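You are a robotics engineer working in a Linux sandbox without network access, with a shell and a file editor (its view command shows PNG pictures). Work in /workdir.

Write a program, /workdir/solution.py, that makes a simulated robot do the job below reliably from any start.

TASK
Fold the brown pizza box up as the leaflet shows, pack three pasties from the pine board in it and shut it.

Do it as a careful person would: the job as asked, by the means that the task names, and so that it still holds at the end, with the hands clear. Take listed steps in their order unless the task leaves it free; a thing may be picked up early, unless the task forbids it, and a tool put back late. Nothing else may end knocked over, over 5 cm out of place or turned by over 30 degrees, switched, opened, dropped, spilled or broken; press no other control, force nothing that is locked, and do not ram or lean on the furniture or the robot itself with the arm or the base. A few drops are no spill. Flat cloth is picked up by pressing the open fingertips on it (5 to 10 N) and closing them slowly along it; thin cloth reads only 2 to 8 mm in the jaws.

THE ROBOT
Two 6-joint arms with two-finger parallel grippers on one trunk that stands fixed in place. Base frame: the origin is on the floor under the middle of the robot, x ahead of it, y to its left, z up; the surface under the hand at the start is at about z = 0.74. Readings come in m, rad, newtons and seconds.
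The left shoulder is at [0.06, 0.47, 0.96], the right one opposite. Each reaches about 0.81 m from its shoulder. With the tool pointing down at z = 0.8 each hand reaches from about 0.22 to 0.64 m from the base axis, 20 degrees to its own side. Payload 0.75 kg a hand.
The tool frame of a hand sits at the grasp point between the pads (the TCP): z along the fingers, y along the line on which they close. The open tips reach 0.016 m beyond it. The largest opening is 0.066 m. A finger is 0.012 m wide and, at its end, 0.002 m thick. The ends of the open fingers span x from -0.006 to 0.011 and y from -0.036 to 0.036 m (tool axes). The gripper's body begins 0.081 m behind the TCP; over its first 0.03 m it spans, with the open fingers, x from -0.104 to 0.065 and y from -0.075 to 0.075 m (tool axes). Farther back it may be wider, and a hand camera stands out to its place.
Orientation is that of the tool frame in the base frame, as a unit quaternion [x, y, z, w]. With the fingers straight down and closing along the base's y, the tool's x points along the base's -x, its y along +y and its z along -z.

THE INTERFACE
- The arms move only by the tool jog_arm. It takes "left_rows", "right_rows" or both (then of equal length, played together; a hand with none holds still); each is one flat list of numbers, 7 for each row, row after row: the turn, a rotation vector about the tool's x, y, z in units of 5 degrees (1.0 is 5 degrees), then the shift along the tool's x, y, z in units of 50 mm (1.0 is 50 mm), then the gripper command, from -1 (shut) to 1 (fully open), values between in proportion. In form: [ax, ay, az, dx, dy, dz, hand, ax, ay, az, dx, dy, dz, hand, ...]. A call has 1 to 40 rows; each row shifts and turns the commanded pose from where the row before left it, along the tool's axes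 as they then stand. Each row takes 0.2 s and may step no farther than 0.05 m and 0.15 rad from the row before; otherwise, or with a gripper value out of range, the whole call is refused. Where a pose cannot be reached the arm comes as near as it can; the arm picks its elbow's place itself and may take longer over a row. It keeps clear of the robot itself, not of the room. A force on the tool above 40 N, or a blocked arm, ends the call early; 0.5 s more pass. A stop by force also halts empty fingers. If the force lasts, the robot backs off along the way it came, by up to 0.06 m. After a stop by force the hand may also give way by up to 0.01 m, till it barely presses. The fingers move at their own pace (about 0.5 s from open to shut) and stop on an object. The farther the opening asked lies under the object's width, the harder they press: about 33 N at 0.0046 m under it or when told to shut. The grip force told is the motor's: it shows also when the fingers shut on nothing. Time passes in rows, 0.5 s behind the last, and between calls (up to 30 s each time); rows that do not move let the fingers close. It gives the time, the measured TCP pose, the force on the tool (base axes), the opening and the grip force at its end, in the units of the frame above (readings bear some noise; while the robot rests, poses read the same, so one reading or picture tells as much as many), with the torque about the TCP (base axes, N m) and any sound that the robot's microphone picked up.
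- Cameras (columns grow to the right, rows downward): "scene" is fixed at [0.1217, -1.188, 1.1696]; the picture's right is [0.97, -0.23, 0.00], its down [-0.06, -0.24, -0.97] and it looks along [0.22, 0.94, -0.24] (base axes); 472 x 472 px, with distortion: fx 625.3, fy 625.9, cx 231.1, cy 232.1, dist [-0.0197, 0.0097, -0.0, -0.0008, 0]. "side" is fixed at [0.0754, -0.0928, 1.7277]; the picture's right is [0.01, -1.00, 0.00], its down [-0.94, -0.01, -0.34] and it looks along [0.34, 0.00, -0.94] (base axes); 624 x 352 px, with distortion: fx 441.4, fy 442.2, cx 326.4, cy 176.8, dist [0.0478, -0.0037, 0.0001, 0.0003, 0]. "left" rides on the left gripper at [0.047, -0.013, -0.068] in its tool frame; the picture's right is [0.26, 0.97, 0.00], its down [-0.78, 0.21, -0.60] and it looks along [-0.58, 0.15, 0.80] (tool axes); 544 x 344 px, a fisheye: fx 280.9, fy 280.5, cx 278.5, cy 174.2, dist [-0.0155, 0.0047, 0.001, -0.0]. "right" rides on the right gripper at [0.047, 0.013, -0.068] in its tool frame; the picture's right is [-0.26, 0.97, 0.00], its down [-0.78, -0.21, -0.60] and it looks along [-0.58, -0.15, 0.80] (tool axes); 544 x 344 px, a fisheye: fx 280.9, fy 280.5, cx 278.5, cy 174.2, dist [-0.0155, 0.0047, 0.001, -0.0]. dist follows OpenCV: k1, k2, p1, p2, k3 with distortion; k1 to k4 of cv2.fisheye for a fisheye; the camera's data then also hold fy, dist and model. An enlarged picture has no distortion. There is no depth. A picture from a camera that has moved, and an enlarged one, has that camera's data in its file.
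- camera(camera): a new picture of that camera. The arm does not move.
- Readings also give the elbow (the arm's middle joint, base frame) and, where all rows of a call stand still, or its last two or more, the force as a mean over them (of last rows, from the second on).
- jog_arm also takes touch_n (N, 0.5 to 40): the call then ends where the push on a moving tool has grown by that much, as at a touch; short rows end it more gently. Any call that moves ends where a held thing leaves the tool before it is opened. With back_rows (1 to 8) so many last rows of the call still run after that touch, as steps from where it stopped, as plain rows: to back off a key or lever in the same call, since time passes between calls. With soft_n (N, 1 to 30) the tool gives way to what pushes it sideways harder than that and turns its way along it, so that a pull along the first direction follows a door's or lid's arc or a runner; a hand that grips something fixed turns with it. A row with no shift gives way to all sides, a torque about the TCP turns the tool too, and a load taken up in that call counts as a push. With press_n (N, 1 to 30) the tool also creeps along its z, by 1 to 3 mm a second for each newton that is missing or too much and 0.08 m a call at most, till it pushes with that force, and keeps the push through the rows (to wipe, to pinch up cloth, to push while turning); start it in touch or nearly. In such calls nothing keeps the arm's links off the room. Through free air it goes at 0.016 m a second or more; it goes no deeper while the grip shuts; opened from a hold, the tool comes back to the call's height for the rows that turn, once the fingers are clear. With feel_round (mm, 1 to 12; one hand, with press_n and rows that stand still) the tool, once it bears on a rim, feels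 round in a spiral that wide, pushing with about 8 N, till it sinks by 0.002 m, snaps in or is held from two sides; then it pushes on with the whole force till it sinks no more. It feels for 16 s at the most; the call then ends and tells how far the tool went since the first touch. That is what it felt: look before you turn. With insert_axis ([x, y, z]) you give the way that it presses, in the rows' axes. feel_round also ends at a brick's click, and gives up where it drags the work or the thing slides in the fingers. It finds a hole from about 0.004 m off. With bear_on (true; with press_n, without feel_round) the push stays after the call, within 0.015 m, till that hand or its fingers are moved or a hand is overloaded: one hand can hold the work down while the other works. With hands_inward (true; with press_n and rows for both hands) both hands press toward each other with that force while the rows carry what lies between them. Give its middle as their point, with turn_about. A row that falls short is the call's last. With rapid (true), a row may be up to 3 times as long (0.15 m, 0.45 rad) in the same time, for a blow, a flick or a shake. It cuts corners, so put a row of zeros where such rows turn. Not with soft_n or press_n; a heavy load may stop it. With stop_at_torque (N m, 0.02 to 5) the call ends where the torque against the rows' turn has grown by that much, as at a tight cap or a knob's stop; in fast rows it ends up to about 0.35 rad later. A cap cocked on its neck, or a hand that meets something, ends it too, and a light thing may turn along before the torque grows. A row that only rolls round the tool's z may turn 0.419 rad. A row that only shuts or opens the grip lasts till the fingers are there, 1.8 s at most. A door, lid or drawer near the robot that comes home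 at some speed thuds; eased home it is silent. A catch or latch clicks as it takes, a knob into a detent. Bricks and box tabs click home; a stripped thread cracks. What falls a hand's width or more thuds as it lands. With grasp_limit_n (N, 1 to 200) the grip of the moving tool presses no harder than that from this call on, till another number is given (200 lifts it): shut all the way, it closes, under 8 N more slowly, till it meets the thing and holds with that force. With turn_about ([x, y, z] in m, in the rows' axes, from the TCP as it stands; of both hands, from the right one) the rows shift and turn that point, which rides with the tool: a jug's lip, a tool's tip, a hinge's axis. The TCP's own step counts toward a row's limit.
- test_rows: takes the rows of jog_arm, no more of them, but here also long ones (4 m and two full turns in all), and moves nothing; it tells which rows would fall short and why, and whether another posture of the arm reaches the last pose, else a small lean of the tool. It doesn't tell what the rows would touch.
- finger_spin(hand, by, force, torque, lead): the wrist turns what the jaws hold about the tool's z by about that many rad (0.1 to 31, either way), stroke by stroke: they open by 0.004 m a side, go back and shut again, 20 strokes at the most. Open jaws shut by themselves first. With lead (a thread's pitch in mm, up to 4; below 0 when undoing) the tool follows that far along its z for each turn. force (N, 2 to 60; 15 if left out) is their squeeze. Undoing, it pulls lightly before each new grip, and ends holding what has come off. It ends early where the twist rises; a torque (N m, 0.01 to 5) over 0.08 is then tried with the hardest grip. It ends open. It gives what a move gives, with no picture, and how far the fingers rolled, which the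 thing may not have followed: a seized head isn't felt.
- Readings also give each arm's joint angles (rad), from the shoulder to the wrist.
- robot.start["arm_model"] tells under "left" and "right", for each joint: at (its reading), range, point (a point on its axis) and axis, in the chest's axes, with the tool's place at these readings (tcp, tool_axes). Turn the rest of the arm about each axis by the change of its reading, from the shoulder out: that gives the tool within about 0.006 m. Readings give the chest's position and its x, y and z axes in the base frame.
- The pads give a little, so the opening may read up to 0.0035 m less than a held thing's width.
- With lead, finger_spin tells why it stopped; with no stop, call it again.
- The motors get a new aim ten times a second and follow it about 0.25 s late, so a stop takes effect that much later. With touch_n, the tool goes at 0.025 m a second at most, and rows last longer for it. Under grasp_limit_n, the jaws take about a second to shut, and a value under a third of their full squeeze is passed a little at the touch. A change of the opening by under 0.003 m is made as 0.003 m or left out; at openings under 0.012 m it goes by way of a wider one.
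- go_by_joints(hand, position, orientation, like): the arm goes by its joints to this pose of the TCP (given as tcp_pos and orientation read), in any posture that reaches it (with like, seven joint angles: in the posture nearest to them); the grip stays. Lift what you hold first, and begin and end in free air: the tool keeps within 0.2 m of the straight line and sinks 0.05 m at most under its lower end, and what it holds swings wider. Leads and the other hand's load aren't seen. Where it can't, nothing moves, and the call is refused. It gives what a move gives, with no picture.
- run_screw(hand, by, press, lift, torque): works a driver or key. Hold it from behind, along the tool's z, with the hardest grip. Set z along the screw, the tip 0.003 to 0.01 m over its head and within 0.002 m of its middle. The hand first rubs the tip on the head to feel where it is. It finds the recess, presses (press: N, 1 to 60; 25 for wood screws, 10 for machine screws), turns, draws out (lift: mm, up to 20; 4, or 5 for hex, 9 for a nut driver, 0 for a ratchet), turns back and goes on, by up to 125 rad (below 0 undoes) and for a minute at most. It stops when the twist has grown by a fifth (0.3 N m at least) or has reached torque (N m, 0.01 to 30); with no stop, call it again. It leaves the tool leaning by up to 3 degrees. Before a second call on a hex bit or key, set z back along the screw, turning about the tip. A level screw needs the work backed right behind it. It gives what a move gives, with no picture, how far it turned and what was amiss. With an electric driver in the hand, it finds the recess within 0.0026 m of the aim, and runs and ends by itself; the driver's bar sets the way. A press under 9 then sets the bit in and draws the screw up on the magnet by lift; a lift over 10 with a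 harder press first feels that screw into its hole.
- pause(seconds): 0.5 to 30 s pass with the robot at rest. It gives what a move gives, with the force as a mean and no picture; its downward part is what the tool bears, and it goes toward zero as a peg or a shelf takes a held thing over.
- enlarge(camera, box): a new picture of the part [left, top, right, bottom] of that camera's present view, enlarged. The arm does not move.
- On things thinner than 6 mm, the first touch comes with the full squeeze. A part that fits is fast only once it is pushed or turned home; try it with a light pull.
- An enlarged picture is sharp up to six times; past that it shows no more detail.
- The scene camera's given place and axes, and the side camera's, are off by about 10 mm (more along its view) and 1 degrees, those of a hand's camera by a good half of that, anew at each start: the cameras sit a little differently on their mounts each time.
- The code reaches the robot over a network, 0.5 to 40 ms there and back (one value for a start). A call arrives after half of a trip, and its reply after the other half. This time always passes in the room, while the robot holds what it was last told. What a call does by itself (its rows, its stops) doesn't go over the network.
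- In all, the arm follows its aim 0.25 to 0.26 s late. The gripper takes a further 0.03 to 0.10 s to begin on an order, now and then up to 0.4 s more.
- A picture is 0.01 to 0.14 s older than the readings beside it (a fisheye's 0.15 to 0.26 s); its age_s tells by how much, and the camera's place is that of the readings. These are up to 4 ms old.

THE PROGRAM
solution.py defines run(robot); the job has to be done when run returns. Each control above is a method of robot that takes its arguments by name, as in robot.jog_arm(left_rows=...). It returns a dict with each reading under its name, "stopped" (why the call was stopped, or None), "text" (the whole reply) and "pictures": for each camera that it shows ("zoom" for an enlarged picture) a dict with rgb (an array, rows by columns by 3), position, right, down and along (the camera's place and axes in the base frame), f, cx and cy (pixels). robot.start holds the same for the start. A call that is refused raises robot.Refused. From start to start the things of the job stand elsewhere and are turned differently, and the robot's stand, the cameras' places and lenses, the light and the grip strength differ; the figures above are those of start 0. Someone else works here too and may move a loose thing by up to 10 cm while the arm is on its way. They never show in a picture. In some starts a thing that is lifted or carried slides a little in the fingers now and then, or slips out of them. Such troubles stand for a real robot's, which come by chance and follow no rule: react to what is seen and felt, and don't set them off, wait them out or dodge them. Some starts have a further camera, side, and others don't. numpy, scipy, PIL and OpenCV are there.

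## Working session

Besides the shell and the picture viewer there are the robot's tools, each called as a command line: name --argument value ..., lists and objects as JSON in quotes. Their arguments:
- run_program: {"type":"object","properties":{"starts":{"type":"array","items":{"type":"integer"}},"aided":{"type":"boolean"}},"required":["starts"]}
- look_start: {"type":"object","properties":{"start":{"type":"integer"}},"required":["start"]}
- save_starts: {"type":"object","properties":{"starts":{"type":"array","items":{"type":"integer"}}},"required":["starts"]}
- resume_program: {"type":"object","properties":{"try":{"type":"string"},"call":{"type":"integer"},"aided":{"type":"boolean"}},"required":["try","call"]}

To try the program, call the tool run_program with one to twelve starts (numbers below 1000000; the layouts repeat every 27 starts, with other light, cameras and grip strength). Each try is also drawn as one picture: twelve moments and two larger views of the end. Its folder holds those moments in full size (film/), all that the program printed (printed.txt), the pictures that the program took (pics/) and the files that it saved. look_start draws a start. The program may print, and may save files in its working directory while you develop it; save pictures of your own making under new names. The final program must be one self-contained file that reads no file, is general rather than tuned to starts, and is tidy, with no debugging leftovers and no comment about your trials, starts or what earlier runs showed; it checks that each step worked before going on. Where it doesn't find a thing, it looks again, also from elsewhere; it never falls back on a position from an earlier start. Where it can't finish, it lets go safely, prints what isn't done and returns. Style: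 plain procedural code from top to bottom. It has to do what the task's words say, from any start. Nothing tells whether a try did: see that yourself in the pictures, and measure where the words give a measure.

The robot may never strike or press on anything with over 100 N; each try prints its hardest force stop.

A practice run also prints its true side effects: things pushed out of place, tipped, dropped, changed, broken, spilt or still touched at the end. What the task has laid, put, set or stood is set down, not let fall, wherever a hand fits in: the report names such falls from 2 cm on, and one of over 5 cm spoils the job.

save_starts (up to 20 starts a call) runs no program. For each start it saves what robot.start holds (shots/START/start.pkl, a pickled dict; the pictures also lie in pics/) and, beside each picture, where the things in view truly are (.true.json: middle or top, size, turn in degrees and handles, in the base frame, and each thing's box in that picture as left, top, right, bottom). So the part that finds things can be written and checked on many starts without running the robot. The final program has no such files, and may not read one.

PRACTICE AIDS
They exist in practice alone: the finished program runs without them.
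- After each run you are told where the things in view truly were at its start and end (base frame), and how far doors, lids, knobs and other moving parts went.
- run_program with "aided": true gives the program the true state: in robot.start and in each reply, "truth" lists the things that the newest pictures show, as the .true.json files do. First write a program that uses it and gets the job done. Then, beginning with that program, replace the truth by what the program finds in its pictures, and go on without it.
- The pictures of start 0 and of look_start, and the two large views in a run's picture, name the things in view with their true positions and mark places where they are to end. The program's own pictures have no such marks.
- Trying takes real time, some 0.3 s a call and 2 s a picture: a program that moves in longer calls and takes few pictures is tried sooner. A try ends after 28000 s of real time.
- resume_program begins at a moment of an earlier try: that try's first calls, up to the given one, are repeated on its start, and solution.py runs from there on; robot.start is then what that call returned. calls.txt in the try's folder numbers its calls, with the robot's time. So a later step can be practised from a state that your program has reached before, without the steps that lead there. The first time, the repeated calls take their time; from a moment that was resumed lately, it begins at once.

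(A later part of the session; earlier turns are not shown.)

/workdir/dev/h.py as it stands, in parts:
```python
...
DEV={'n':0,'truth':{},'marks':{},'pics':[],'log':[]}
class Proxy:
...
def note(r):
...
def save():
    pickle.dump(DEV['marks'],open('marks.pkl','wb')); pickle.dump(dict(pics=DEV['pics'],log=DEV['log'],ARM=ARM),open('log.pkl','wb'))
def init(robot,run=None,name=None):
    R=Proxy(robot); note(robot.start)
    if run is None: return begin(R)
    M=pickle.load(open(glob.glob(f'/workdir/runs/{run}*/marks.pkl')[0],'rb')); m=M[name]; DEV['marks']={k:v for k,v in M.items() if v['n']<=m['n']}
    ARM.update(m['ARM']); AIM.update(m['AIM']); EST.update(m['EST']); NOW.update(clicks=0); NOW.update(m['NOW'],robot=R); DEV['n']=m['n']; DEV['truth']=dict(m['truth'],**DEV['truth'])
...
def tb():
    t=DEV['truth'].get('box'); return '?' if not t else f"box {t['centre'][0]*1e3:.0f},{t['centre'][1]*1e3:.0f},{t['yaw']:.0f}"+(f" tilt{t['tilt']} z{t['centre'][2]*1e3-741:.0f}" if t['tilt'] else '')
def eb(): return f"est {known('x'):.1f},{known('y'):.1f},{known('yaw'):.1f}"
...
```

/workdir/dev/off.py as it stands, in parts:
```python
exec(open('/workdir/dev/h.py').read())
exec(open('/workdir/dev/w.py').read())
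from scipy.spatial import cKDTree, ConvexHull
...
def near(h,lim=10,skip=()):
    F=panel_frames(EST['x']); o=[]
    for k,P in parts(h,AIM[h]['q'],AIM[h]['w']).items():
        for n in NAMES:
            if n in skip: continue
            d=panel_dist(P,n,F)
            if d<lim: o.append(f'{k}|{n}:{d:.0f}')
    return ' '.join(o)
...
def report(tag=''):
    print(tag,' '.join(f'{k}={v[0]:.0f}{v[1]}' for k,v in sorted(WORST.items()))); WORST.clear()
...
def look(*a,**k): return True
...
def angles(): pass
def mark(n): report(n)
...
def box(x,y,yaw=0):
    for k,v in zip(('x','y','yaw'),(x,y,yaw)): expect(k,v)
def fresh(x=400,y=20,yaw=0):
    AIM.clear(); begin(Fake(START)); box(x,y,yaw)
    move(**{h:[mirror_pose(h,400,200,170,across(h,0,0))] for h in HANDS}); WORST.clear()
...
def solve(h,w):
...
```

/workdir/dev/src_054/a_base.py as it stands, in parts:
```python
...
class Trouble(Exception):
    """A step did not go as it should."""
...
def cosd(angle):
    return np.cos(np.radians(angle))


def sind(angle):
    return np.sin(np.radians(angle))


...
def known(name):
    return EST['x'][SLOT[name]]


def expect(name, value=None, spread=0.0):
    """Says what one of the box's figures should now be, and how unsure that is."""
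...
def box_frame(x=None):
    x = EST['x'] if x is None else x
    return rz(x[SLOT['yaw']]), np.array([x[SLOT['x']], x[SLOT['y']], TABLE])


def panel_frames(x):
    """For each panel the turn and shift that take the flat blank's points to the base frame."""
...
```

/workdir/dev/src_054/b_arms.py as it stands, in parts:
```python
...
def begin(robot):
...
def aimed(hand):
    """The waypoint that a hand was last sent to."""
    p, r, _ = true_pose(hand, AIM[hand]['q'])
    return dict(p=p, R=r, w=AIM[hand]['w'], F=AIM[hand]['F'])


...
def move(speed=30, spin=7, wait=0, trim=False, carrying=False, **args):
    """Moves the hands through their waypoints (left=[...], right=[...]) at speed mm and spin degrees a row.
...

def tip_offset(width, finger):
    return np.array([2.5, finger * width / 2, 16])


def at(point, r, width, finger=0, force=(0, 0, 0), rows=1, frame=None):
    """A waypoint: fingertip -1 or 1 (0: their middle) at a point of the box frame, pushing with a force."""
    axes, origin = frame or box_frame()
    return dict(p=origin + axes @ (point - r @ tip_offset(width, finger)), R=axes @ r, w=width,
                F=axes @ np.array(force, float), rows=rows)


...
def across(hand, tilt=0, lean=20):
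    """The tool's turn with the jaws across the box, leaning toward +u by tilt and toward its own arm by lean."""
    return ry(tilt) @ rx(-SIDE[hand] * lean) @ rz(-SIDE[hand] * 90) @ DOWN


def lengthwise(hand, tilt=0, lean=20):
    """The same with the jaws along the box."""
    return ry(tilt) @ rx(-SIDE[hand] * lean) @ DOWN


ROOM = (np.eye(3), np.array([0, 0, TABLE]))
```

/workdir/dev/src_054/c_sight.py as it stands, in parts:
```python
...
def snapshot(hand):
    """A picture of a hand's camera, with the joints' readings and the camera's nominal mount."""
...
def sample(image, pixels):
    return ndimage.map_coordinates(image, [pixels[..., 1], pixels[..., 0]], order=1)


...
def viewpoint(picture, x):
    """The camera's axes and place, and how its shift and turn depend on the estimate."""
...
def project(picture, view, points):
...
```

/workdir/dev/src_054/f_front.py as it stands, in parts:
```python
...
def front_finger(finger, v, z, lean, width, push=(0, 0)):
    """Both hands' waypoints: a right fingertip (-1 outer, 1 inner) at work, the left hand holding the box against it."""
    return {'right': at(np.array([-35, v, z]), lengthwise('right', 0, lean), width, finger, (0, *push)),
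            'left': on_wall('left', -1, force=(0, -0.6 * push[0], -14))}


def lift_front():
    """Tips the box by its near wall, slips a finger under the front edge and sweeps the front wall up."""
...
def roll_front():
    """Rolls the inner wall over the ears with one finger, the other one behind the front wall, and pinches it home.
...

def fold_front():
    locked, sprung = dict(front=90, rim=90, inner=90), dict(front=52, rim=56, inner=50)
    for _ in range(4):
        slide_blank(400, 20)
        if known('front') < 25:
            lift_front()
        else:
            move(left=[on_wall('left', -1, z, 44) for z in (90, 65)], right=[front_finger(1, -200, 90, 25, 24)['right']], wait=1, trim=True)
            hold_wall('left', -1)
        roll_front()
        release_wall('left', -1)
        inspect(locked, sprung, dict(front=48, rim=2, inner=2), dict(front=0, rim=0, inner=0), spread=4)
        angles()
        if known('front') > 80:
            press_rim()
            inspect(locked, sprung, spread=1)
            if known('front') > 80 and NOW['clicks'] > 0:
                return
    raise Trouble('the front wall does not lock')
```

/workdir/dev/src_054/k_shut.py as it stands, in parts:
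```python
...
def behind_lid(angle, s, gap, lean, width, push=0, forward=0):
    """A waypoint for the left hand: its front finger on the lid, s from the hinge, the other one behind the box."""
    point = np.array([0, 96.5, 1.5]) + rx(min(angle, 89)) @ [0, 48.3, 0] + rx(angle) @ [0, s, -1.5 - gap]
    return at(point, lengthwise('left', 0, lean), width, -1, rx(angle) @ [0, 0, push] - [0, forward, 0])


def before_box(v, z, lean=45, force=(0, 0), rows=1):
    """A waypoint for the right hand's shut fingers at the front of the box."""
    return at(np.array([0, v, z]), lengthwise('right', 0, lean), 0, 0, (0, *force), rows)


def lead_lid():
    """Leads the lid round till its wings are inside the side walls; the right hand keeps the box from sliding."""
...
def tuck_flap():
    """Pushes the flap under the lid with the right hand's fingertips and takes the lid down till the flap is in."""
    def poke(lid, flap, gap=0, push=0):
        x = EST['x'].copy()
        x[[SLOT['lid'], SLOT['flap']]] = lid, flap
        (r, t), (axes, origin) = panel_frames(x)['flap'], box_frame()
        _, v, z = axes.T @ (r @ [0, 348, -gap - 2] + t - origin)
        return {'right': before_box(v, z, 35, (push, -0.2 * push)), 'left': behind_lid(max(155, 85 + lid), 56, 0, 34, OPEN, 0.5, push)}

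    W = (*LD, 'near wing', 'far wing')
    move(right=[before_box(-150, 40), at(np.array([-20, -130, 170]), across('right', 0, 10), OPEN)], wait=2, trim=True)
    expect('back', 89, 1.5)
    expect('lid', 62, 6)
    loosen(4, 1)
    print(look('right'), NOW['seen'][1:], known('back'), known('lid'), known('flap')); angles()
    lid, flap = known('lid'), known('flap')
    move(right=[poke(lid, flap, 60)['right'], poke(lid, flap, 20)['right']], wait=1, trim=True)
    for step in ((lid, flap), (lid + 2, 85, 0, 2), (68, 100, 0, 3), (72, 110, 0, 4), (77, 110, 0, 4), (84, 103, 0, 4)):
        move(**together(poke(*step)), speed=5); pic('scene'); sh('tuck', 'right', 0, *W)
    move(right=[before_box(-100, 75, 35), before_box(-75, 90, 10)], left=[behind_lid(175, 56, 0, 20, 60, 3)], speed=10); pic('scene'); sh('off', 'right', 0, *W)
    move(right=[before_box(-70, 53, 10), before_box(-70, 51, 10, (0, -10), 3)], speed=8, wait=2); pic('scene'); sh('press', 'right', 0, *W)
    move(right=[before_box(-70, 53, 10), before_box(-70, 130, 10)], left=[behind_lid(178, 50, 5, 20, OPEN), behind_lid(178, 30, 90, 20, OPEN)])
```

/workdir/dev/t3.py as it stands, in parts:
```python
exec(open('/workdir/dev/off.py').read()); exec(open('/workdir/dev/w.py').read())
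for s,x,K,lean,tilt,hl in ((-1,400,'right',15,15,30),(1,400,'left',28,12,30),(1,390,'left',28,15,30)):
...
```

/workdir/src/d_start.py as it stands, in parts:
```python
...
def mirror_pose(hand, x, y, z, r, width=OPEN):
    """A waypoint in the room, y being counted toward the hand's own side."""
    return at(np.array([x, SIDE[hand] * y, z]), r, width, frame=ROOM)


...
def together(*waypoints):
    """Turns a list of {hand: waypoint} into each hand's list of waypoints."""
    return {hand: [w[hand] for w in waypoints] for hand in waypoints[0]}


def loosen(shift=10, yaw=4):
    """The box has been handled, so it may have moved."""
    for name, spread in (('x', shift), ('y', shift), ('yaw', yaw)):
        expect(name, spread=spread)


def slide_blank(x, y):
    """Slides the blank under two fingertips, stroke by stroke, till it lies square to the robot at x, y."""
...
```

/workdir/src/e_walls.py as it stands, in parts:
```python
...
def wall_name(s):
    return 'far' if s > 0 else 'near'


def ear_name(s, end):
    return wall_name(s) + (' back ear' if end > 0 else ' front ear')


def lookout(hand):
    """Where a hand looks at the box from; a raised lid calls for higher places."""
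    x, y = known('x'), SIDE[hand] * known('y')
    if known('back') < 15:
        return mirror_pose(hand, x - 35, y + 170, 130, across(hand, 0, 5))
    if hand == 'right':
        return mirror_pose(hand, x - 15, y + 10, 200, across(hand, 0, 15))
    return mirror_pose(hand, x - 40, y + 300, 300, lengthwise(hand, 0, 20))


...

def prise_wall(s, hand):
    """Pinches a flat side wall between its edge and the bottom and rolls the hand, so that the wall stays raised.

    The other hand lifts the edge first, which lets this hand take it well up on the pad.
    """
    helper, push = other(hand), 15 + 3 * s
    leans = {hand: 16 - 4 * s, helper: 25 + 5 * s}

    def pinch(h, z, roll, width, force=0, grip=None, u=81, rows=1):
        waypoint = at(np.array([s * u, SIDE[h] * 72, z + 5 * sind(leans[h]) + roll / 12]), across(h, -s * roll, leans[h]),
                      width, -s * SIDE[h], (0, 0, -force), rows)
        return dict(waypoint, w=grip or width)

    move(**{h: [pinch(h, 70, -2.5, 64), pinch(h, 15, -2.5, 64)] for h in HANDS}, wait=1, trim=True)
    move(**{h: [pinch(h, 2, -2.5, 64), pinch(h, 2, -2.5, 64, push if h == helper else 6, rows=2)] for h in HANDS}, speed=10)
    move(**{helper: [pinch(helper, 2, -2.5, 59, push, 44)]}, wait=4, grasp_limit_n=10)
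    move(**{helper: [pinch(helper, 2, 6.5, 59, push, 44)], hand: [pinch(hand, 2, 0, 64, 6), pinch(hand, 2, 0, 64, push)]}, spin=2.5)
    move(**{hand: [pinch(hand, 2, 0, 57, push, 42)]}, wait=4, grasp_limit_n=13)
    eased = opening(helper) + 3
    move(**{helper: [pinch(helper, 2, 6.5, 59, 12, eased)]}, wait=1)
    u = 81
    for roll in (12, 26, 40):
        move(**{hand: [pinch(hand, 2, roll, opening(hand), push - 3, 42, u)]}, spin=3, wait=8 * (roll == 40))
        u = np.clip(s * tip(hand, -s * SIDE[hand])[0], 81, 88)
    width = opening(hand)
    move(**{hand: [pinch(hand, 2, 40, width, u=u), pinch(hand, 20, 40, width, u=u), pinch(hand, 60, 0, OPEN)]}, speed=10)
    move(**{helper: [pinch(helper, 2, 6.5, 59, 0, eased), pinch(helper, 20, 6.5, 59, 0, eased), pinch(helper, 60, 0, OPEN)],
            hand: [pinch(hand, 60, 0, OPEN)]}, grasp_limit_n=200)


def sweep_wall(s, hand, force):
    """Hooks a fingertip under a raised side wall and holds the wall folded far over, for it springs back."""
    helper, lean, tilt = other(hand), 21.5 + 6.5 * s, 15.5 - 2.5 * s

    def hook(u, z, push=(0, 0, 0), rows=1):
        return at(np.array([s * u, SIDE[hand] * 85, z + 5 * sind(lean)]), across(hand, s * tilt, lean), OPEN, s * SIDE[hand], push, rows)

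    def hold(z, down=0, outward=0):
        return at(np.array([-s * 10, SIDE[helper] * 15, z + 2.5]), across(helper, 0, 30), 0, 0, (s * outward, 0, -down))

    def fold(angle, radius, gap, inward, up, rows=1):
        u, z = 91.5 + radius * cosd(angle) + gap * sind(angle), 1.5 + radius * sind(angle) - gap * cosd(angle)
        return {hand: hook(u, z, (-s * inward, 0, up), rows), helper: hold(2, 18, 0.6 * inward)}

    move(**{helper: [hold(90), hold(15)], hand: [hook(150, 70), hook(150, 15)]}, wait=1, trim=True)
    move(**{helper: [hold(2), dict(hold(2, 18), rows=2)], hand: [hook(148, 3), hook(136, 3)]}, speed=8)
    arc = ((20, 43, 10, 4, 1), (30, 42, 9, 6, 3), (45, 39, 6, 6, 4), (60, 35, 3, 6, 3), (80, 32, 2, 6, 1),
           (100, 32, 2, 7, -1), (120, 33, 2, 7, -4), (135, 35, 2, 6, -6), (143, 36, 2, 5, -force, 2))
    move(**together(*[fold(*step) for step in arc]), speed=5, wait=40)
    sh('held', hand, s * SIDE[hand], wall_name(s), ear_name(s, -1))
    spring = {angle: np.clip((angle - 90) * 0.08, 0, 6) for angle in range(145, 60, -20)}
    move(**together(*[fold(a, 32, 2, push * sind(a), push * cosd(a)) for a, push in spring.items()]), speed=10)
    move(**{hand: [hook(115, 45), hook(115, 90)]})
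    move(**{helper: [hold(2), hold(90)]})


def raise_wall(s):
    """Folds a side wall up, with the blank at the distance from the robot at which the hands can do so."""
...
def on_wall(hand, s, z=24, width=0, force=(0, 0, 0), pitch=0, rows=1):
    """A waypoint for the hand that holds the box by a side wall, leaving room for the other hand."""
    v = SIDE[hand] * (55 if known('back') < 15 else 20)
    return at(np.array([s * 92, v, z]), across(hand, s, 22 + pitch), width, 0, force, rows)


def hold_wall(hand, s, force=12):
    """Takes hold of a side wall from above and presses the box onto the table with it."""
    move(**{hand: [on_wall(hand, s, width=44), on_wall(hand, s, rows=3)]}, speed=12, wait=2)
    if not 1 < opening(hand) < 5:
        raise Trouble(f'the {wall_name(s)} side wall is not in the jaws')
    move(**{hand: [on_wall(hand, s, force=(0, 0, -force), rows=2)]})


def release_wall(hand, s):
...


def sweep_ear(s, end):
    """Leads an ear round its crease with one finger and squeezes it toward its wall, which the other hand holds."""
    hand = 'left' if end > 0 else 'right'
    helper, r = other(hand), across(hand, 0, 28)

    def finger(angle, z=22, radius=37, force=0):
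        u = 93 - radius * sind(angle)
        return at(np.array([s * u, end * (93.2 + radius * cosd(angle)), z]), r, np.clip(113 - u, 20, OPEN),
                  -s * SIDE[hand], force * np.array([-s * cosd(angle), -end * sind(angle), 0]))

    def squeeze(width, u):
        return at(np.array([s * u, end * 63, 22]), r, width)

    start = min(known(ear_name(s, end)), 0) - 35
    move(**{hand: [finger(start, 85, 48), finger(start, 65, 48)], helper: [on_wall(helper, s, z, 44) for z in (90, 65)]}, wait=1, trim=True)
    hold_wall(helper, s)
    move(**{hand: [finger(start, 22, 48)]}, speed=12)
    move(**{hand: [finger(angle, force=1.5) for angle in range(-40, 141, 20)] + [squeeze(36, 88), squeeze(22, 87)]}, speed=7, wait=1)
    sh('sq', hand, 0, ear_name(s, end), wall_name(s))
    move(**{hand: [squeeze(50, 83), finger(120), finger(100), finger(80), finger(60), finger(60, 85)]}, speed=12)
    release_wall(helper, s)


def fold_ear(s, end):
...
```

```bash
cd /workdir; python - <<'E'
import re
for f in ('e_walls','f_front'):
    s=open(f'src/{f}.py').read()
    s=re.sub(r"\n +(sh\(|angles\(\)).*","",s)
    open(f'src/{f}.py','w').write(s)
s=open('src/e_walls.py').read()
s=s.replace("if known('back') < 15:\n        return mirror_pose","if known('back') < 15 or known('lid') > 80:\n        return mirror_pose")
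s=s.replace("            prise_wall(s, hand)\n","            attempt(prise_wall, s, hand)\n").replace("            sweep_wall(s, hand, force)\n","            attempt(sweep_wall, s, hand, force)\n").replace("        sweep_ear(s, end)\n","        attempt(sweep_ear, s, end)\n")
s=s.replace('''    if not 1 < opening(hand) < 5:
        raise Trouble(f'the {wall_name(s)} side wall is not in the jaws')
''','''    check_grip(hand, f'the {wall_name(s)} side wall')
''')
s=s.replace('''def hold_wall(''','''def check_grip(hand, what, layers=1):
    if abs(opening(hand) - layers * CARD) > 2.1:
        raise Trouble(f'{what} is not in the jaws')


def hold_wall(''')
open('src/e_walls.py','w').write(s)

s=open('src/f_front.py').read()
a=s.index('def fold_front')
s=s[:a]+'''def close_front():
    if known('front') < 25:
        lift_front()
    else:
        move(left=[on_wall('left', -1, z, 44) for z in (90, 65)], right=[front_finger(1, -200, 90, 25, 24)['right']], wait=1, trim=True)
        hold_wall('left', -1)
    roll_front()
    release_wall('left', -1)


def fold_front():
    locked, sprung = dict(front=90, rim=90, inner=90), dict(front=52, rim=56, inner=50)
    for _ in range(4):
        slide_blank(400, 20)
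        attempt(close_front)
        inspect(locked, sprung, dict(front=48, rim=2, inner=2), dict(front=0, rim=0, inner=0), spread=4)
        if known('front') > 80:
            attempt(press_rim)
            inspect(locked, sprung, spread=1)
            if known('front') > 80 and NOW['clicks'] > 0:
                return
    raise Trouble('the front wall does not lock')
'''
open('src/f_front.py','w').write(s)

s=open('src/b_arms.py').read()
s=s.replace('''def tip_offset(''','''def withdraw():
    """Lets go, draws each hand back along its fingers and lifts it, as far as that can be done."""
    for hand in HANDS:
        loose = dict(aimed(hand), w=min(OPEN, opening(hand) + 16), F=np.zeros(3), rows=3)
        back = loose['p'] - 50 * loose['R'][:, 2]
        for place in (loose['p'], back, np.r_[back[:2], max(back[2], TABLE + 130)]):
            try:
                move(**{hand: [dict(loose, p=place)]}, speed=15, grasp_limit_n=200)
            except Trouble as trouble:
                print(f'Withdrawing: {trouble}')


def attempt(step, *args):
    """Runs a step and tells whether it ran through; if not, the hands withdraw so that it can be tried again."""
    try:
        step(*args)
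    except Trouble as trouble:
        print(f'{step.__name__}: {trouble}')
        withdraw()
        return False
    return True


def tip_offset(''')
open('src/b_arms.py','w').write(s)
E
cat > src/g_lid.py <<'E'
# ---------------------------------------------------------------- the lid, its wings and its flap

def shift_box(x, y):
    """Slides the tray by both side walls till it stands square to the robot at x, y."""
    def drag():
        move(**{h: [on_wall(h, SIDE[h], z, 44) for z in (110, 65)] for h in HANDS}, wait=1, trim=True)
        for hand in HANDS:
            hold_wall(hand, SIDE[hand], 0)
        for name, value in (('x', x), ('y', y), ('yaw', 0)):
            expect(name, value)
        move(**{h: [on_wall(h, SIDE[h])] for h in HANDS}, speed=8, spin=2, wait=1)
        for hand in HANDS:
            release_wall(hand, SIDE[hand])

    for _ in range(4):
        if np.hypot(known('x') - x, known('y') - y) < 18 and abs(known('yaw')) < 5:
            return
        attempt(drag)
        inspect()
    raise Trouble('the tray does not slide')


def raise_lid():
    """Tips the box by its near wall, slips a finger under the flap and leads the lid up till the back wall stands."""
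    def hook(v, z, lean=35):
        return at(np.array([0, v, z]), lengthwise('left', 0, lean), OPEN, 1)

    def behind(angle):
        return hook(96.5 + 222 * cosd(angle), 222 * sind(angle), np.clip(90 - angle, 0, 35))

    move(right=[on_wall('right', -1, z, 44) for z in (90, 65)], left=[hook(388, z) for z in (110, 60)], wait=1, trim=True)
    hold_wall('right', -1, 0)
    move(right=[on_wall('right', -1, 36, pitch=8)], left=[hook(388, 5)], speed=8, spin=2, wait=1)
    move(left=[hook(350, 5)], speed=8)
    move(right=[on_wall('right', -1), on_wall('right', -1, force=(0, 0, -14), rows=2)], speed=4, spin=2)
    move(left=[behind(angle) for angle in (10, 30, 50, 70, 85, 97)], speed=15, wait=40)
    move(left=[behind(angle) for angle in (85, 70, 55, 45)] + [hook(330, 235)], speed=15)
    release_wall('right', -1)


def wing_name(s):
    return wall_name(s) + ' wing'


def on_panel(name, angles, point, width, finger=0, r=np.eye(3), force=(0, 0, 0), rows=1):
    """A waypoint for the left hand, pointing down the lid, at a panel's point as it stands at these crease angles."""
    x = EST['x'].copy()
    for crease, angle in angles.items():
        x[SLOT[crease]] = angle
    return at(np.array(point, float), r @ lengthwise('left', 0, 90), width, finger, force, rows, panel_frames(x)[name])


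def on_bottom(z, force=0, sideways=0, rows=1):
    """A waypoint for the right hand that presses the box onto the table."""
    return at(np.array([0, 40, z]), lengthwise('right', 0, 25), 0, 0, (sideways, 0, -force), rows)


def roll_wing(s):
    """Pinches a wing at its upper end and rolls the hand about the crease."""
    name, start = wing_name(s), known(wing_name(s))

    def pinch(angle, width, back_off=0, rows=1):
        point = [s * (113 + back_off * sind(15)), 288 + back_off * cosd(15), 1.5]
        return on_panel(name, {name: angle, 'back': known('back') + (angle - start) / 10}, point, width, r=rz(-s * 15), rows=rows)

    move(left=[pinch(start, OPEN, 110), pinch(start, OPEN, 60)], right=[on_bottom(110), on_bottom(20)], wait=1, trim=True)
    move(left=[pinch(start, OPEN)], right=[on_bottom(2), on_bottom(2, 15, rows=2)], speed=12)
    move(left=[pinch(start, 0, rows=3)], wait=2)
    check_grip('left', f'the {name}')
    move(left=[pinch(angle, 0) for angle in np.linspace(start, 130, 8)], speed=8, wait=8)
    check_grip('left', f'the {name}')
    move(left=[pinch(angle, 0) for angle in (110, 95, 80)] + [pinch(80, 30, rows=3), pinch(80, 30, 110)], speed=15)
    move(right=[on_bottom(2), on_bottom(110)])


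def squeeze_wing(s):
    """Slides the jaws over the lid's edge from the side, which lays the wing over, and squeezes it onto the lid."""
    def fork(u, width, behind, v=290, push=0, rows=1):
        return {'left': on_panel('lid', {}, [s * u, v, -behind], width, 1, force=(-s * push, 0, 0), rows=rows),
                'right': on_bottom(2, 22, s * push)}

    move(left=[fork(128, 38, 9, v)['left'] for v in (400, 350)], right=[on_bottom(110), on_bottom(20)], wait=1, trim=True)
    move(left=[fork(128, 38, 9)['left']], right=[on_bottom(2), on_bottom(2, 22, rows=2)], speed=12)
    move(**together(fork(108, 38, 9, push=1), fork(95, 38, 7, push=4), fork(82, 35, 4, push=4), fork(70, 28, 1, push=3),
                    fork(64, 20, 0, push=2), fork(64, 0, 0, rows=3)), speed=4, wait=10)
    check_grip('left', f'the {wing_name(s)}', 2)
    move(**together(fork(64, 40, 5, rows=3), fork(95, OPEN, 9), fork(110, OPEN, 9, 400)), speed=15)
    move(right=[on_bottom(2), on_bottom(110)])


def bend_flap():
    """Pinches the flap and turns the hand about its crease."""
    start = known('flap')

    def pinch(angle, width, back_off=0, rows=1):
        return on_panel('flap', {'flap': angle}, [0, 346 + back_off, 1.5], width, rows=rows)

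    move(left=[pinch(start, OPEN, 80), pinch(start, OPEN, 40)], right=[on_bottom(110), on_bottom(20)], wait=1, trim=True)
    move(left=[pinch(start, OPEN)], right=[on_bottom(2), on_bottom(2, 15, rows=2)], speed=12)
    move(left=[pinch(start, 0, rows=3)], wait=2)
    check_grip('left', 'the flap')
    move(left=[pinch(angle, 0) for angle in np.linspace(start, 118, 7)], speed=8, wait=12)
    check_grip('left', 'the flap')
    move(left=[pinch(angle, 0) for angle in (100, 80, 65)] + [pinch(65, 30, rows=3), pinch(65, 30, 70)], speed=15)
    move(right=[on_bottom(2), on_bottom(110)])


def fold_back():
    for _ in range(3):
        shift_box(400, 20)
        attempt(raise_lid)
        expect('back', 36, 10)
        inspect({'back': 36}, {'back': 0})
        if known('back') > 18:
            return
    raise Trouble('the lid does not stay raised')


def fold_on_lid(name, angle, step, *args):
    """Repeats a step, which checks its own grip, till it has run through and left a crease at about this angle."""
    for _ in range(3):
        shift_box(400, 20)
        done, before = attempt(step, *args), known(name)
        expect('back', known('back'), 5)
        expect('lid', known('lid'), 1)
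        inspect(*[{name: a} for a in ([angle] if done else [before, (before + angle) / 2])], spread=6 if done else 15)
        if done:
            return
    raise Trouble(f'the {name} does not fold')


def fold_wings_and_flap():
    for step, angle in ((roll_wing, 74), (squeeze_wing, 94)):
        for s in (-1, 1):
            fold_on_lid(wing_name(s), angle, step, s)
    fold_on_lid('flap', 63, bend_flap)
E
cat > src/i_pack.py <<'E'
# ---------------------------------------------------------------- the pasties

BOARD = 12.0
PASTY_AREA = 2900.0
LAYOUT = ((-33, -26, 90), (33, -26, 90), (0, 54, 0))      # u, v and the yaw of a pasty's long axis


def pasties_in(picture):
    """The pasties that a picture shows, each with its place, yaw, size and the points that it covers."""
    cell, corner = 1.5, np.array([150, -560])
    grid = np.mgrid[0:350, 0:520].transpose(1, 2, 0) * cell + corner
    pixels = project(picture, viewpoint(picture, EST['x'])[0], np.dstack([grid, np.full(grid.shape[:2], TABLE + 18)]))
    mask = ndimage.binary_fill_holes(ndimage.binary_opening(sample(picture['pasty'], pixels) > 0.5, iterations=2))
    labels, count = ndimage.label(mask)
    table, found, (box_axes, origin) = sample(picture['table'], pixels), [], box_frame()
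    for label in range(1, count + 1):
        blob = labels == label
        points = grid[blob]
        if len(points) * cell ** 2 < 700:
            continue
        axes = np.linalg.eigh(np.cov(points.T))[1][:, ::-1]
        low, high = (points @ axes).min(0), (points @ axes).max(0)
        place = axes @ (low + high) / 2
        around = ndimage.binary_dilation(blob, iterations=6) & ~ndimage.binary_dilation(blob, iterations=3)
        found.append(dict(place=place, yaw=np.degrees(np.arctan2(axes[1, 0], axes[0, 0])) % 180, size=high - low + cell,
                          points=points, area=len(points) * cell ** 2, z=0 if table[around].mean() > 0.6 else BOARD,
                          packed=np.abs((place - origin[:2]) @ box_axes[:2, :2]).max() < 92))
    return found


def view_pasties(waypoint, packed):
    """The pasties in the tray, or those outside it, as the right hand sees them from a waypoint."""
    move(right=[waypoint], wait=2, trim=True)
    return [pasty for pasty in pasties_in(snapshot('right')) if pasty['packed'] == packed]


def on_pasty(place, yaw, z, width, rows=1):
    """A waypoint for the right hand with its jaws across a pasty."""
    return at(np.array([*place, z]), rz(yaw - 90) @ across('right', 0, 5), width, rows=rows, frame=ROOM)


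def find_pasty():
    """Finds the nearest pasty outside the box and looks at it from close by, till it is seen to lie still."""
    for x, y in ((400, -340), (330, -300), (470, -300), (400, -420)):
        seen = view_pasties(at(np.array([x, y, 220]), across('right', 0, -10), OPEN, frame=ROOM), False)
        pasty = min(seen, key=lambda p: p['place'][0], default=None)
        for _ in range(3):
            if pasty is None:
                break
            before = pasty['place']
            seen = view_pasties(on_pasty(before - 25 * rz(pasty['yaw'])[:2, 0], pasty['yaw'], 85, OPEN), False)
            pasty = min(seen, key=lambda p: np.linalg.norm(p['place'] - before), default=None)
            if pasty and np.linalg.norm(pasty['place'] - before) < 15 and pasty['size'][1] < 58:
                return pasty
    raise Trouble('no further pasty was found')


def free_place(packed):
    """The place and yaw for the next pasty: as in the layout, or as near to that as those in the tray allow."""
    axes, origin = box_frame()
    taken = np.vstack([np.zeros((0, 2))] + [(p['points'] - origin[:2]) @ axes[:2, :2] for p in packed])
    options = [(0.1 * i, *spot) for i, spot in enumerate(LAYOUT)]
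    options += [(3, u, v, 90) for u in range(-35, 36, 10) for v in range(-30, 41, 10)]
    options += [(3, u, v, 0) for u in range(-30, 31, 10) for v in range(-36, 55, 10) if v < 35 or abs(u) < 15]

    def cost(option):
        local = (taken - option[1:3]) @ rz(option[3])[:2, :2]
        return option[0] + (np.hypot(local[:, 0] / 46, local[:, 1] / 27) < 1).sum() / 10

    _, u, v, yaw = min(options, key=cost)
    return origin[:2] + axes[:2, :2] @ (u, v), yaw + known('yaw')


def carry_pasty(goal, goal_yaw):
    """Takes a pasty with a light grip, lifts it just over the wall and sets it down in the tray."""
    pasty = find_pasty()
    place, yaw, z = pasty['place'], pasty['yaw'], pasty['z'] + 2.5
    move(right=[on_pasty(place, yaw, z + 35, OPEN), on_pasty(place, yaw, z, OPEN)], speed=10, wait=1)
    move(right=[on_pasty(place, yaw, z, 0)], wait=8, grasp_limit_n=4)
    width = opening('right')
    if not 30 < width < 56:
        raise Trouble('the pasty is not in the jaws')
    move(right=[on_pasty(place, yaw, 66, 0)], speed=12, carrying=True)
    move(right=[on_pasty(goal, goal_yaw, 66, 0)], speed=25, wait=2, trim=True, carrying=True)
    if opening('right') < 25:
        raise Trouble('the pasty slipped out')
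    move(right=[on_pasty(goal, goal_yaw, 2, 0)], speed=10, wait=1, carrying=True)
    move(right=[on_pasty(goal, goal_yaw, 2, width + 8, 4), on_pasty(goal, goal_yaw, 70, width + 8)], speed=12)


def pack():
    for _ in range(9):
        shift_box(380, -55)
        packed = view_pasties(at(np.array([0, -75, 170]), across('right', 0, 0), OPEN), True)
        if sum(max(1, round(pasty['area'] / PASTY_AREA)) for pasty in packed) >= 3:
            move(right=[lookout('right')], grasp_limit_n=200)
            return
        attempt(carry_pasty, *free_place(packed))
        inspect()
    raise Trouble('the three pasties are not all in the box')
E
python - <<'E'
s=open('/workdir/src/k_shut.py').read()
a=s.index("    W = (*LD")
s=s[:a]+'''    move(right=[before_box(-150, 40), at(np.array([-20, -130, 170]), across('right', 0, 10), OPEN)], wait=2, trim=True)
    expect('back', 89, 1.5)
    expect('lid', 62, 6)
    loosen(4, 1)
    if not look('right') or known('lid') < 48:
        raise Trouble('the wings have not gone into the tray')
    lid, flap = known('lid'), known('flap')
    move(right=[poke(lid, flap, 60)['right'], poke(lid, flap, 20)['right']], wait=1, trim=True)
    steps = ((lid, flap), (lid + 2, 85, 0, 2), (68, 100, 0, 3), (72, 110, 0, 4), (77, 110, 0, 4), (84, 103, 0, 4))
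    move(**together(*[poke(*step) for step in steps]), speed=4, wait=1)
    move(right=[before_box(-100, 75, 35), before_box(-75, 90, 10)], left=[behind_lid(175, 56, 0, 20, 60, 3)], speed=10)
    move(right=[before_box(-70, 51, 10)], speed=6, wait=2)
    move(right=[before_box(-70, 130, 10)], left=[behind_lid(178, 50, 5, 20, OPEN), behind_lid(178, 30, 90, 20, OPEN)])


def close_lid():
    lead_lid()
    tuck_flap()


def shut():
    for _ in range(1):
        shift_box(380, -55)
        attempt(close_lid)
        expect('lid', 90)
        inspect(dict(back=89, lid=90, flap=88), dict(back=89, lid=76), dict(back=89, lid=60), dict(back=45, lid=30), spread=3)
        if known('back') + known('lid') > 174:
            return
    raise Trouble('the lid does not stay shut')
'''
s=s.replace("OPEN, 0.5, push)}","OPEN, 0.5, 0.7 * push)}")
open('/workdir/src/k_shut.py','w').write(s)
E
cat > src/m_run.py <<'E'
# ---------------------------------------------------------------- the job

def fold_sides():
    for s in (-1, 1):
        raise_wall(s)


def fold_ears():
    for end in (-1, 1):
        for s in (1, -1):
            fold_ear(s, end)


def run(robot):
    begin(robot)
    steps = [('find the blank', survey), ('fold the side walls', fold_sides), ('fold the ears', fold_ears),
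             ('fold and lock the front wall', fold_front), ('raise the back wall and the lid', fold_back),
             ('fold the wings and the flap', fold_wings_and_flap), ('pack the pasties', pack), ('shut the box', shut)]
    for i, (_, step) in enumerate(steps):
        try:
            step()
        except (Trouble, robot.Refused) as trouble:
            withdraw()
            print(f'Stopped, because {trouble}. Not done:', '; '.join(name for name, _ in steps[i:]))
            return
    print('The box is folded, packed and shut.')
E
cat > dev/w.py <<'E'
# logging wrappers: everything goes to log.txt, the top-level steps leave checkpoints
import builtins
_log=[]
def print(*a,**k):
    _log.append(' '.join(map(str,a))); open('log.txt','a').write(_log[-1]+'\n')
def tp(): return str([(*np.round(np.array(t['centre'])*1e3).astype(int).tolist(),round(t['yaw']),t.get('tilt')) for t in DEV['truth'].get('pasties',[])])
def _after(name,f):
    g=globals()[name]
    def w(*a,**k):
        r=g(*a,**k); f(r,*a); return r
    w.__name__=name; globals()[name]=w
def _before(name):
    g=globals()[name]
    def w(*a,**k):
        mark(name+''.join(str(v) for v in a if isinstance(v,int))+'#%d'%len(DEV['marks'])); return g(*a,**k)
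    w.__name__=name; globals()[name]=w
def _ins(r,*o):
    angles(); ns=sorted({n for x in o for n in x})
    print('     est',*[f'{n}={known(n):.0f}' for n in ns],NOW['seen'][1:])
STEPS=('survey','fold_sides','fold_ears','fold_front','fold_back','fold_wings_and_flap','pack','shut')
if 'OFFLINE' not in globals():
    _after('inspect',_ins); _after('survey',lambda r:angles())
    _after('slide_blank',lambda r,*a:print('   slid',DEV['n'],tb(),eb()))
    _after('view_pasties',lambda r,*a:print('   sees',DEV['n'],[(*p['place'].round().astype(int).tolist(),round(p['yaw']),*p['size'].round().astype(int).tolist(),int(p['area']),int(p['z'])) for p in r],'true',tp()))
    for _n in STEPS+('prise_wall','sweep_wall','sweep_ear','close_front','press_rim','raise_lid','roll_wing','squeeze_wing','bend_flap','carry_pasty','lead_lid','tuck_flap'): _before(_n)
_run=run
def finish():
    mark('end'); angles(); print(tp()); save(); builtins.print(*[l[:200] for l in _log[-4:-1]],sep='\n')
def guarded(f):
    def run(robot):
        try: f(robot)
        except Exception: print(traceback.format_exc()[-700:])
        finish()
    return run
@guarded
def run(robot):
    note(robot.start); _run(Proxy(robot))
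E
sed -i "s/^exec(open('\/workdir\/dev\/w.py').read())/OFFLINE=1/" dev/off.py
cat > solution.py <<'E'
exec(open('/workdir/dev/h.py').read()); exec(open('/workdir/dev/w.py').read())
@guarded
def run(robot):
    init(robot,'055','shifted')
    pack(); shut()
E
cat > /tmp/a.py <<'E'
exec(open('/workdir/dev/off.py').read())
opening=lambda h:3
def check_grip(*a): pass
def inspect(*a,**k):
    move(**{h:[lookout(h)] for h in HANDS})
    for n,v in (a[0] if a else {}).items(): expect(n,v)
fresh(400,20)
for k,v in {**dict(near=90,far=90,front=90,rim=90,inner=90),**{ear_name(s,e):82 for s in(-1,1) for e in(-1,1)}}.items(): expect(k,v)
inspect(); fold_back(); report(); fold_wings_and_flap(); report(); shift_box(380,-55); report(); withdraw(); report(); inspect(); shut(); report()
E
python /tmp/a.py
```

```text
 hands=70 l limit=30j1 l q5=45 r limit=31j1 r q5=24 stand=82r table=37lcarr+1
 hands=50 l limit=16j4 l q5=33 r limit=12j1 r q5=46 stand=71l table=45rcarr-1
 hands=72 l limit=2j1 l q5=56 r limit=32j1 r q5=24 stand=67r table=70rcam
 l limit=40j4 l q5=77 r limit=47j1 r q5=67 stand=204r table=255rcarr+1
 hands=65 l limit=28j1 l q5=32 r limit=37j1 r q5=34 stand=148l table=38lcarr+1
```

```bash
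cd /workdir; cat > /tmp/a.py <<'E'
exec(open('/workdir/dev/off.py').read())
for k,v in {**dict(near=90,far=90,front=90,rim=90,inner=90,back=34,flap=63),**{ear_name(s,e):82 for s in(-1,1) for e in(-1,1)},'near wing':92,'far wing':92}.items(): expect(k,v)
for h,s,v in(('left',1,20),('left',1,35),('left',-1,20),('left',-1,35),('right',-1,-20),('right',-1,-45),('right',1,-20),('right',1,-45)):
    o=[]
    for x,y in((400,20),(380,-55),(470,20),(330,20),(400,100),(380,-130),(460,-55),(310,-55)):
        box(x,y); ms=[solve(h,at(np.array([s*92,v,z]),across(h,s,22),44)) for z in(24,100)]
        o.append(round(min(min(m[0] for m in ms)*57.3,min((m[1][4] if m[1] is not None else 0) for m in ms)*57.3-13)))
    box(400,20); AIM[h]=dict(AIM[h],q=solve(h,at(np.array([s*92,v,24]),across(h,s,22),44))[1],w=44)
    print(h,s,v,o,near(h,20,('near','far','bottom')))
E
python /tmp/a.py
```

```text
left 1 20 [14, 2, -516, 25, 24, -516, -516, 17] 
left 1 35 [16, 7, -516, 26, 25, -516, -516, 19] 
left -1 20 [16, 21, 23, 9, 11, 16, 22, 15] 
left -1 35 [14, 19, 22, 8, 11, 19, 24, 13] 
right -1 -20 [19, 11, 25, 13, 20, 8, 20, 4] 
right -1 -45 [17, 10, 25, 10, 24, 8, 18, 3] finger-1|front:17 finger-1|rim:12 finger-1|inner:12 finger-1|near front ear:18
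right 1 -20 [6, 22, -516, 19, -516, 29, 6, 26] 
right 1 -45 [12, 25, -516, 23, -516, 31, 10, 25] finger+1|front:17 finger+1|rim:12 finger+1|inner:12 finger+1|far front ear:18
```

```bash
cd /workdir; python - <<'E'
s=open('src/g_lid.py').read()
a=s.index('def shift_box'); b=s.index('    for _ in range(4):')
s=s[:a]+'''def shift_box(x, y):
    """Slides the tray by its near wall till it stands square to the robot at x, y."""
    def drag():
        move(left=[on_wall('left', -1, z, 44) for z in (160, 65)], right=[mirror_pose('right', x, 240, 200, across('right'))], wait=1, trim=True)
        hold_wall('left', -1, 0)
        for name, value in (('x', x), ('y', y), ('yaw', 0)):
            expect(name, value)
        move(left=[on_wall('left', -1)], speed=8, spin=2, wait=1)
        release_wall('left', -1)

'''+s[b:]
open('src/g_lid.py','w').write(s)
E
cat > /tmp/a.py <<'E'
exec(open('/workdir/dev/off.py').read())
opening=lambda h:3
def check_grip(*a): pass
def inspect(*a,**k):
    move(**{h:[lookout(h)] for h in HANDS})
    for n,v in (a[0] if a else {}).items(): expect(n,v)
_audit=audit
def audit(aims):
    _audit(aims)
    if CHECK:
      old=dict(AIM)
      for h,a in aims.items():
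        for i in range(1,len(a),2):
            AIM[h]=a[i]; s=near(h,12,('near','bottom'))
            if s: print('   ',h,i,s)
      AIM.update(old)
CHECK=0
fresh(400,20)
for k,v in {**dict(near=90,far=90,front=90,rim=90,inner=90),**{ear_name(s,e):82 for s in(-1,1) for e in(-1,1)}}.items(): expect(k,v)
inspect(); fold_back(); report(); fold_wings_and_flap(); report(); CHECK=1; shift_box(380,-55); report()
E
python /tmp/a.py
```

```text
 hands=70 l limit=30j1 l q5=45 r limit=31j1 r q5=24 stand=82r table=37lcarr+1
 hands=50 l limit=16j4 l q5=33 r limit=12j1 r q5=46 stand=71l table=45rcarr-1
    left 1 finger-1|near back ear:0 finger-1|near wing:6 carr-1|near wing:8 finger+1|near back ear:0 carr+1|near wing:12 cam|lid:8 cam|near wing:0
    left 3 finger-1|near back ear:0 finger+1|near back ear:0 cam|near wing:0
    left 5 finger-1|near back ear:6 finger+1|near back ear:7 cam|near wing:0
    left 7 cam|near wing:12
 hands=117 l limit=29j1 l q5=29 r limit=35j1 r q5=60 stand=67l table=70lcam
```

```bash
cd /workdir; cat > solution.py <<'E'
exec(open('/workdir/dev/h.py').read()); exec(open('/workdir/dev/w.py').read())
@guarded
def run(robot):
    init(robot,'053','flap')
    pack(); shut()
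E
```

```text
(no output)
```

resume_program --try "053_start3" --call 278 --aided true

```text
start 3: the program ran to its end; ended at 686 s after 88 calls; force stops 0; side effects: none; picture: runs/056_start3/film.png
truly, at the start (base frame, m): brown pizza box middle [0.464, -0.033, 0.741], turned -12.0 degrees; pasty middle [0.442, -0.323, 0.764], turned -92.0 degrees; brown pizza box inside top [0.465, -0.031, 0.743], turned -12.0 degrees; pasty middle [0.362, -0.326, 0.764], turned -81.0 degrees; pasty middle [0.522, -0.319, 0.764], turned -84.0 degrees; brown pizza box left side middle [0.351, -0.008, 0.741], turned to 0.0 degrees (shut 90.0, open 0.0); brown pizza box left back ear middle [0.377, 0.11, 0.741], turned to 0.0 degrees (shut 90.0, open 0.0); pine board middle [0.442, -0.323, 0.746], turned -87.0 degrees; brown pizza box back wall middle [0.49, 0.085, 0.741], turned to -0.0 degrees (shut 90.0, open 0.0); brown pizza box left front ear middle [0.325, -0.127, 0.741], turned to -0.0 degrees (shut 90.0, open 0.0); brown pizza box inner wall middle [0.427, -0.204, 0.741], turned to 0.0 degrees (shut 90.0, open 0.0); brown pizza box left lid wing middle [0.412, 0.224, 0.741], turned to 0.0 degrees (shut 90.0, open 0.0); brown pizza box wall top middle [0.432, -0.177, 0.741], turned to -0.0 degrees (shut 90.0, open 0.0); brown pizza box front wall middle [0.438, -0.151, 0.741], turned to -0.0 degrees (shut 90.0, open 0.0); brown pizza box lid middle [0.515, 0.198, 0.741], turned to 0.0 degrees (shut 90.0, open 0.0); brown pizza box right side middle [0.577, -0.057, 0.741], turned to 0.0 degrees (shut 90.0, open 0.0)
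truly, at the end (base frame, m): brown pizza box middle [0.377, -0.047, 0.741], turned 0.0 degrees; pasty middle [0.344, -0.075, 0.755], turned -89.0 degrees; brown pizza box inside top [0.377, -0.046, 0.743], turned 0.0 degrees; pasty middle [0.411, -0.073, 0.755], turned -91.0 degrees; pasty middle [0.38, 0.005, 0.755], turned 180.0 degrees; brown pizza box lid middle [0.377, 0.061, 0.869], turned to 50.4 degrees (shut 90.0, open 0.0); brown pizza box left lid wing middle [0.29, 0.042, 0.868], turned to 91.0 degrees (shut 90.0, open 0.0); brown pizza box lid flap middle [0.377, 0.026, 0.969], turned to 45.4 degrees (shut 90.0, open 0.0); brown pizza box wall top middle [0.377, -0.141, 0.79], turned to 90.0 degrees (shut 90.0, open 0.0); brown pizza box back wall middle [0.377, 0.064, 0.76], turned to 51.3 degrees (shut 90.0, open 0.0); brown pizza box right lid wing middle [0.463, 0.042, 0.868], turned to 91.1 degrees (shut 90.0, open 0.0); brown pizza box front wall middle [0.377, -0.144, 0.766], turned to 89.4 degrees (shut 90.0, open 0.0); brown pizza box left back ear middle [0.312, 0.048, 0.766], turned to 86.4 degrees (shut 90.0, open 0.0); brown pizza box right back ear middle [0.441, 0.047, 0.765], turned to 88.1 degrees (shut 90.0, open 0.0); pine board middle [0.442, -0.323, 0.746], turned -87.0 degrees; brown pizza box left side middle [0.285, -0.047, 0.766], turned to 89.2 degrees (shut 90.0, open 0.0)
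truly, parts that move: brown pizza box left side turns from 90 (shut) to 0 (open) degrees: 0 at the start, 0 to 89.2 on the way, 89.2 at the end; brown pizza box left back ear turns from 90 (shut) to 0 (open) degrees: 0 at the start, 0 to 90.1 on the way, 86.4 at the end; brown pizza box back wall turns from 90 (shut) to 0 (open) degrees: -0 at the start, -0 to 90.5 on the way, 51.3 at the end; brown pizza box left front ear turns from 90 (shut) to 0 (open) degrees: -0 at the start, -0 to 89.6 on the way, 89.6 at the end; brown pizza box inner wall turns from 90 (shut) to 0 (open) degrees: 0 at the start, 0 to 89.1 on the way, 89.1 at the end; brown pizza box left lid wing turns from 90 (shut) to 0 (open) degrees: 0 at the start, 0 to 91.4 on the way, 91 at the end; brown pizza box wall top turns from 90 (shut) to 0 (open) degrees: -0 at the start, -0 to 90 on the way, 90 at the end; brown pizza box front wall turns from 90 (shut) to 0 (open) degrees: -0 at the start, -0 to 89.4 on the way, 89.4 at the end
Traceback (most recent call last):
  File "<string>", line 31, in run
  File "solution.py", line 5, in run
    pack(); shut()
            ~~~~^^
  File "<string>", line 15, in w
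  File "/workdir/src/k
[end: call 366, 686 s]
   true front=89.4 rim=90.0 inner=89.1 back=51.3 lid=50.4 flap=45.4 near=89.2 nfe=89.6 nbe=86.4 nw=91.0 far=90.4 ffe=90.6 fbe=88.1 fw=91.1 box 377,-47,0 est 383.3,-53.0,-0.0
```

```bash
cd /workdir; cut -c1-330 runs/056*/log.txt
```

```text
[pack#14: call 278, 524 s]
   true front=89.4 rim=90.0 inner=89.1 back=30.7 flap=63.4 near=89.2 nfe=89.6 nbe=83.9 nw=91.4 far=90.4 ffe=90.6 fbe=87.9 fw=91.2 box 378,-51,1 est 381.4,-55.3,-0.3
     est (78, 1)
   sees 288 [] true [(442, -323, 764, -92, 0), (362, -326, 764, -81, 0), (522, -319, 764, -84, 0)]
[carry_pasty#15: call 288, 543 s]
   sees 290 [(365, -328, 98, 93, 44, 3201, 12), (443, -325, 88, 92, 46, 3372, 12), (519, -322, 96, 94, 44, 3168, 12)] true [(442, -323, 764, -92, 0), (362, -326, 764, -81, 0), (522, -319, 764, -84, 0)]
   sees 292 [(364, -331, 97, 89, 45, 3089, 12), (441, -327, 87, 90, 44, 2612, 12), (520, -325, 89, 90, 51, 3422, 12)] true [(442, -323, 764, -92, 0), (362, -326, 764, -81, 0), (522, -319, 764, -84, 0)]
   true front=89.4 rim=90.0 inner=89.1 back=30.7 flap=63.4 near=89.2 nfe=89.6 nbe=83.9 nw=91.4 far=90.4 ffe=90.6 fbe=87.9 fw=91.2 box 378,-51,1 est 382.3,-55.3,-0.2
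     est (78, 2)
   sees 303 [(351, -82, 93, 85, 42, 2727, 12)] true [(345, -76, 755, -89, 0), (442, -323, 764, -92, 0), (522, -319, 764, -84, 0)]
[carry_pasty#16: call 303, 568 s]
   sees 305 [(442, -326, 88, 93, 47, 3354, 12), (519, -322, 96, 93, 46, 3179, 12)] true [(345, -76, 755, -89, 0), (442, -323, 764, -92, 0), (522, -319, 764, -84, 0)]
   sees 307 [(442, -330, 87, 88, 45, 3046, 12), (516, -325, 103, 89, 47, 2223, 12)] true [(345, -76, 755, -89, 0), (442, -323, 764, -92, 0), (522, -319, 764, -84, 0)]
  !! 310 stopped in row 4 (right hand): the held thing left the tool; the commanded pose is now the measured one
carry_pasty: stopped in row 4 (right hand): the held thing left the tool; the commanded pose is now the measured one
   true front=89.4 rim=90.0 inner=89.1 back=30.7 flap=63.4 near=89.2 nfe=89.6 nbe=83.9 nw=91.4 far=90.4 ffe=90.6 fbe=87.9 fw=91.2 box 378,-51,1 est 381.7,-54.8,-0.2
     est (80, 0)
   sees 321 [(351, -83, 92, 84, 41, 2747, 12)] true [(345, -76, 755, -89, 0), (440, -322, 764, -89, 0), (522, -319, 764, -84, 0)]
[carry_pasty#17: call 321, 593 s]
   sees 323 [(439, -324, 92, 92, 47, 3339, 12), (518, -322, 96, 92, 44, 3136, 12)] true [(345, -76, 755, -89, 0), (440, -322, 764, -89, 0), (522, -319, 764, -84, 0)]
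   sees 325 [(440, -328, 91, 90, 45, 3134, 12), (518, -323, 102, 91, 48, 2380, 12)] true [(345, -76, 755, -89, 0), (440, -322, 764, -89, 0), (522, -319, 764, -84, 0)]
   true front=89.4 rim=90.0 inner=89.1 back=30.7 flap=63.4 near=89.2 nfe=89.6 nbe=83.9 nw=91.4 far=90.4 ffe=90.6 fbe=87.9 fw=91.2 box 378,-51,1 est 382.0,-54.6,-0.2
     est (79, 6)
   sees 336 [(351, -83, 92, 86, 41, 2772, 12), (413, -80, 91, 86, 43, 2882, 12)] true [(345, -76, 755, -89, 0), (412, -74, 755, -90, 0), (522, -319, 764, -84, 0)]
[carry_pasty#18: call 336, 617 s]
   sees 338 [(519, -322, 96, 92, 44, 3134, 12)] true [(345, -76, 755, -89, 0), (412, -74, 755, -90, 0), (522, -319, 764, -84, 0)]
   sees 340 [(523, -326, 95, 90, 46, 3111, 12)] true [(345, -76, 755, -89, 0), (412, -74, 755, -90, 0), (522, -319, 764, -84, 0)]
   true front=89.4 rim=90.0 inner=89.1 back=30.7 flap=63.3 near=89.2 nfe=89.6 nbe=83.9 nw=91.4 far=90.4 ffe=90.6 fbe=87.9 fw=91.2 box 378,-51,1 est 382.4,-54.5,-0.3
     est (79, 4)
   sees 351 [(351, -83, 92, 87, 41, 2826, 12), (385, -6, 0, 87, 48, 3287, 12), (415, -80, 90, 89, 42, 2916, 12)] true [(345, -76, 755, -89, 0), (412, -74, 755, -90, 0), (381, 3, 755, 180, 0)]
[shut#19: call 352, 647 s]
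[lead_lid#20: call 352, 647 s]
[tuck_flap#21: call 356, 662 s]
Traceback (most recent call last):
  File "<string>", line 31, in run
  File "solution.py", line 5, in run
    pack(); shut()
            ~~~~^^
  File "<string>", line 15, in w
  File "/workdir/src/k_shut.py", line 58, in shut
    inspect(dict(back=89, lid=90, flap=88), dict(back=89, lid=76), dict(back=89, lid=60), dict(back=45, lid=30), spread=3)
    ~~~~~~~^^^^^^^^^^^^^^^^^^^^^^^^^^^^^^^^^^^^^^^^^^^^^^^^^^^^^^^^^^^^^^^^^^^^^^^^^^^^^^^^^^^^^^^^^^^^^^^^^^^^^^^^^^^^^^^
  File "<string>", line 10, in w
  File "/workdir/src/e_walls.py", line 45, in inspect
    raise Trouble('the box was not recognised')
<run_path>.Trouble: the box was not recognised

[end: call 366, 686 s]
   true front=89.4 rim=90.0 inner=89.1 back=51.3 lid=50.4 flap=45.4 near=89.2 nfe=89.6 nbe=86.4 nw=91.0 far=90.4 ffe=90.6 fbe=88.1 fw=91.1 box 377,-47,0 est 383.3,-53.0,-0.0
[(344, -75, 755, -89, 0), (411, -73, 755, -91, 0), (380, 5, 755, 180, 0)]
```

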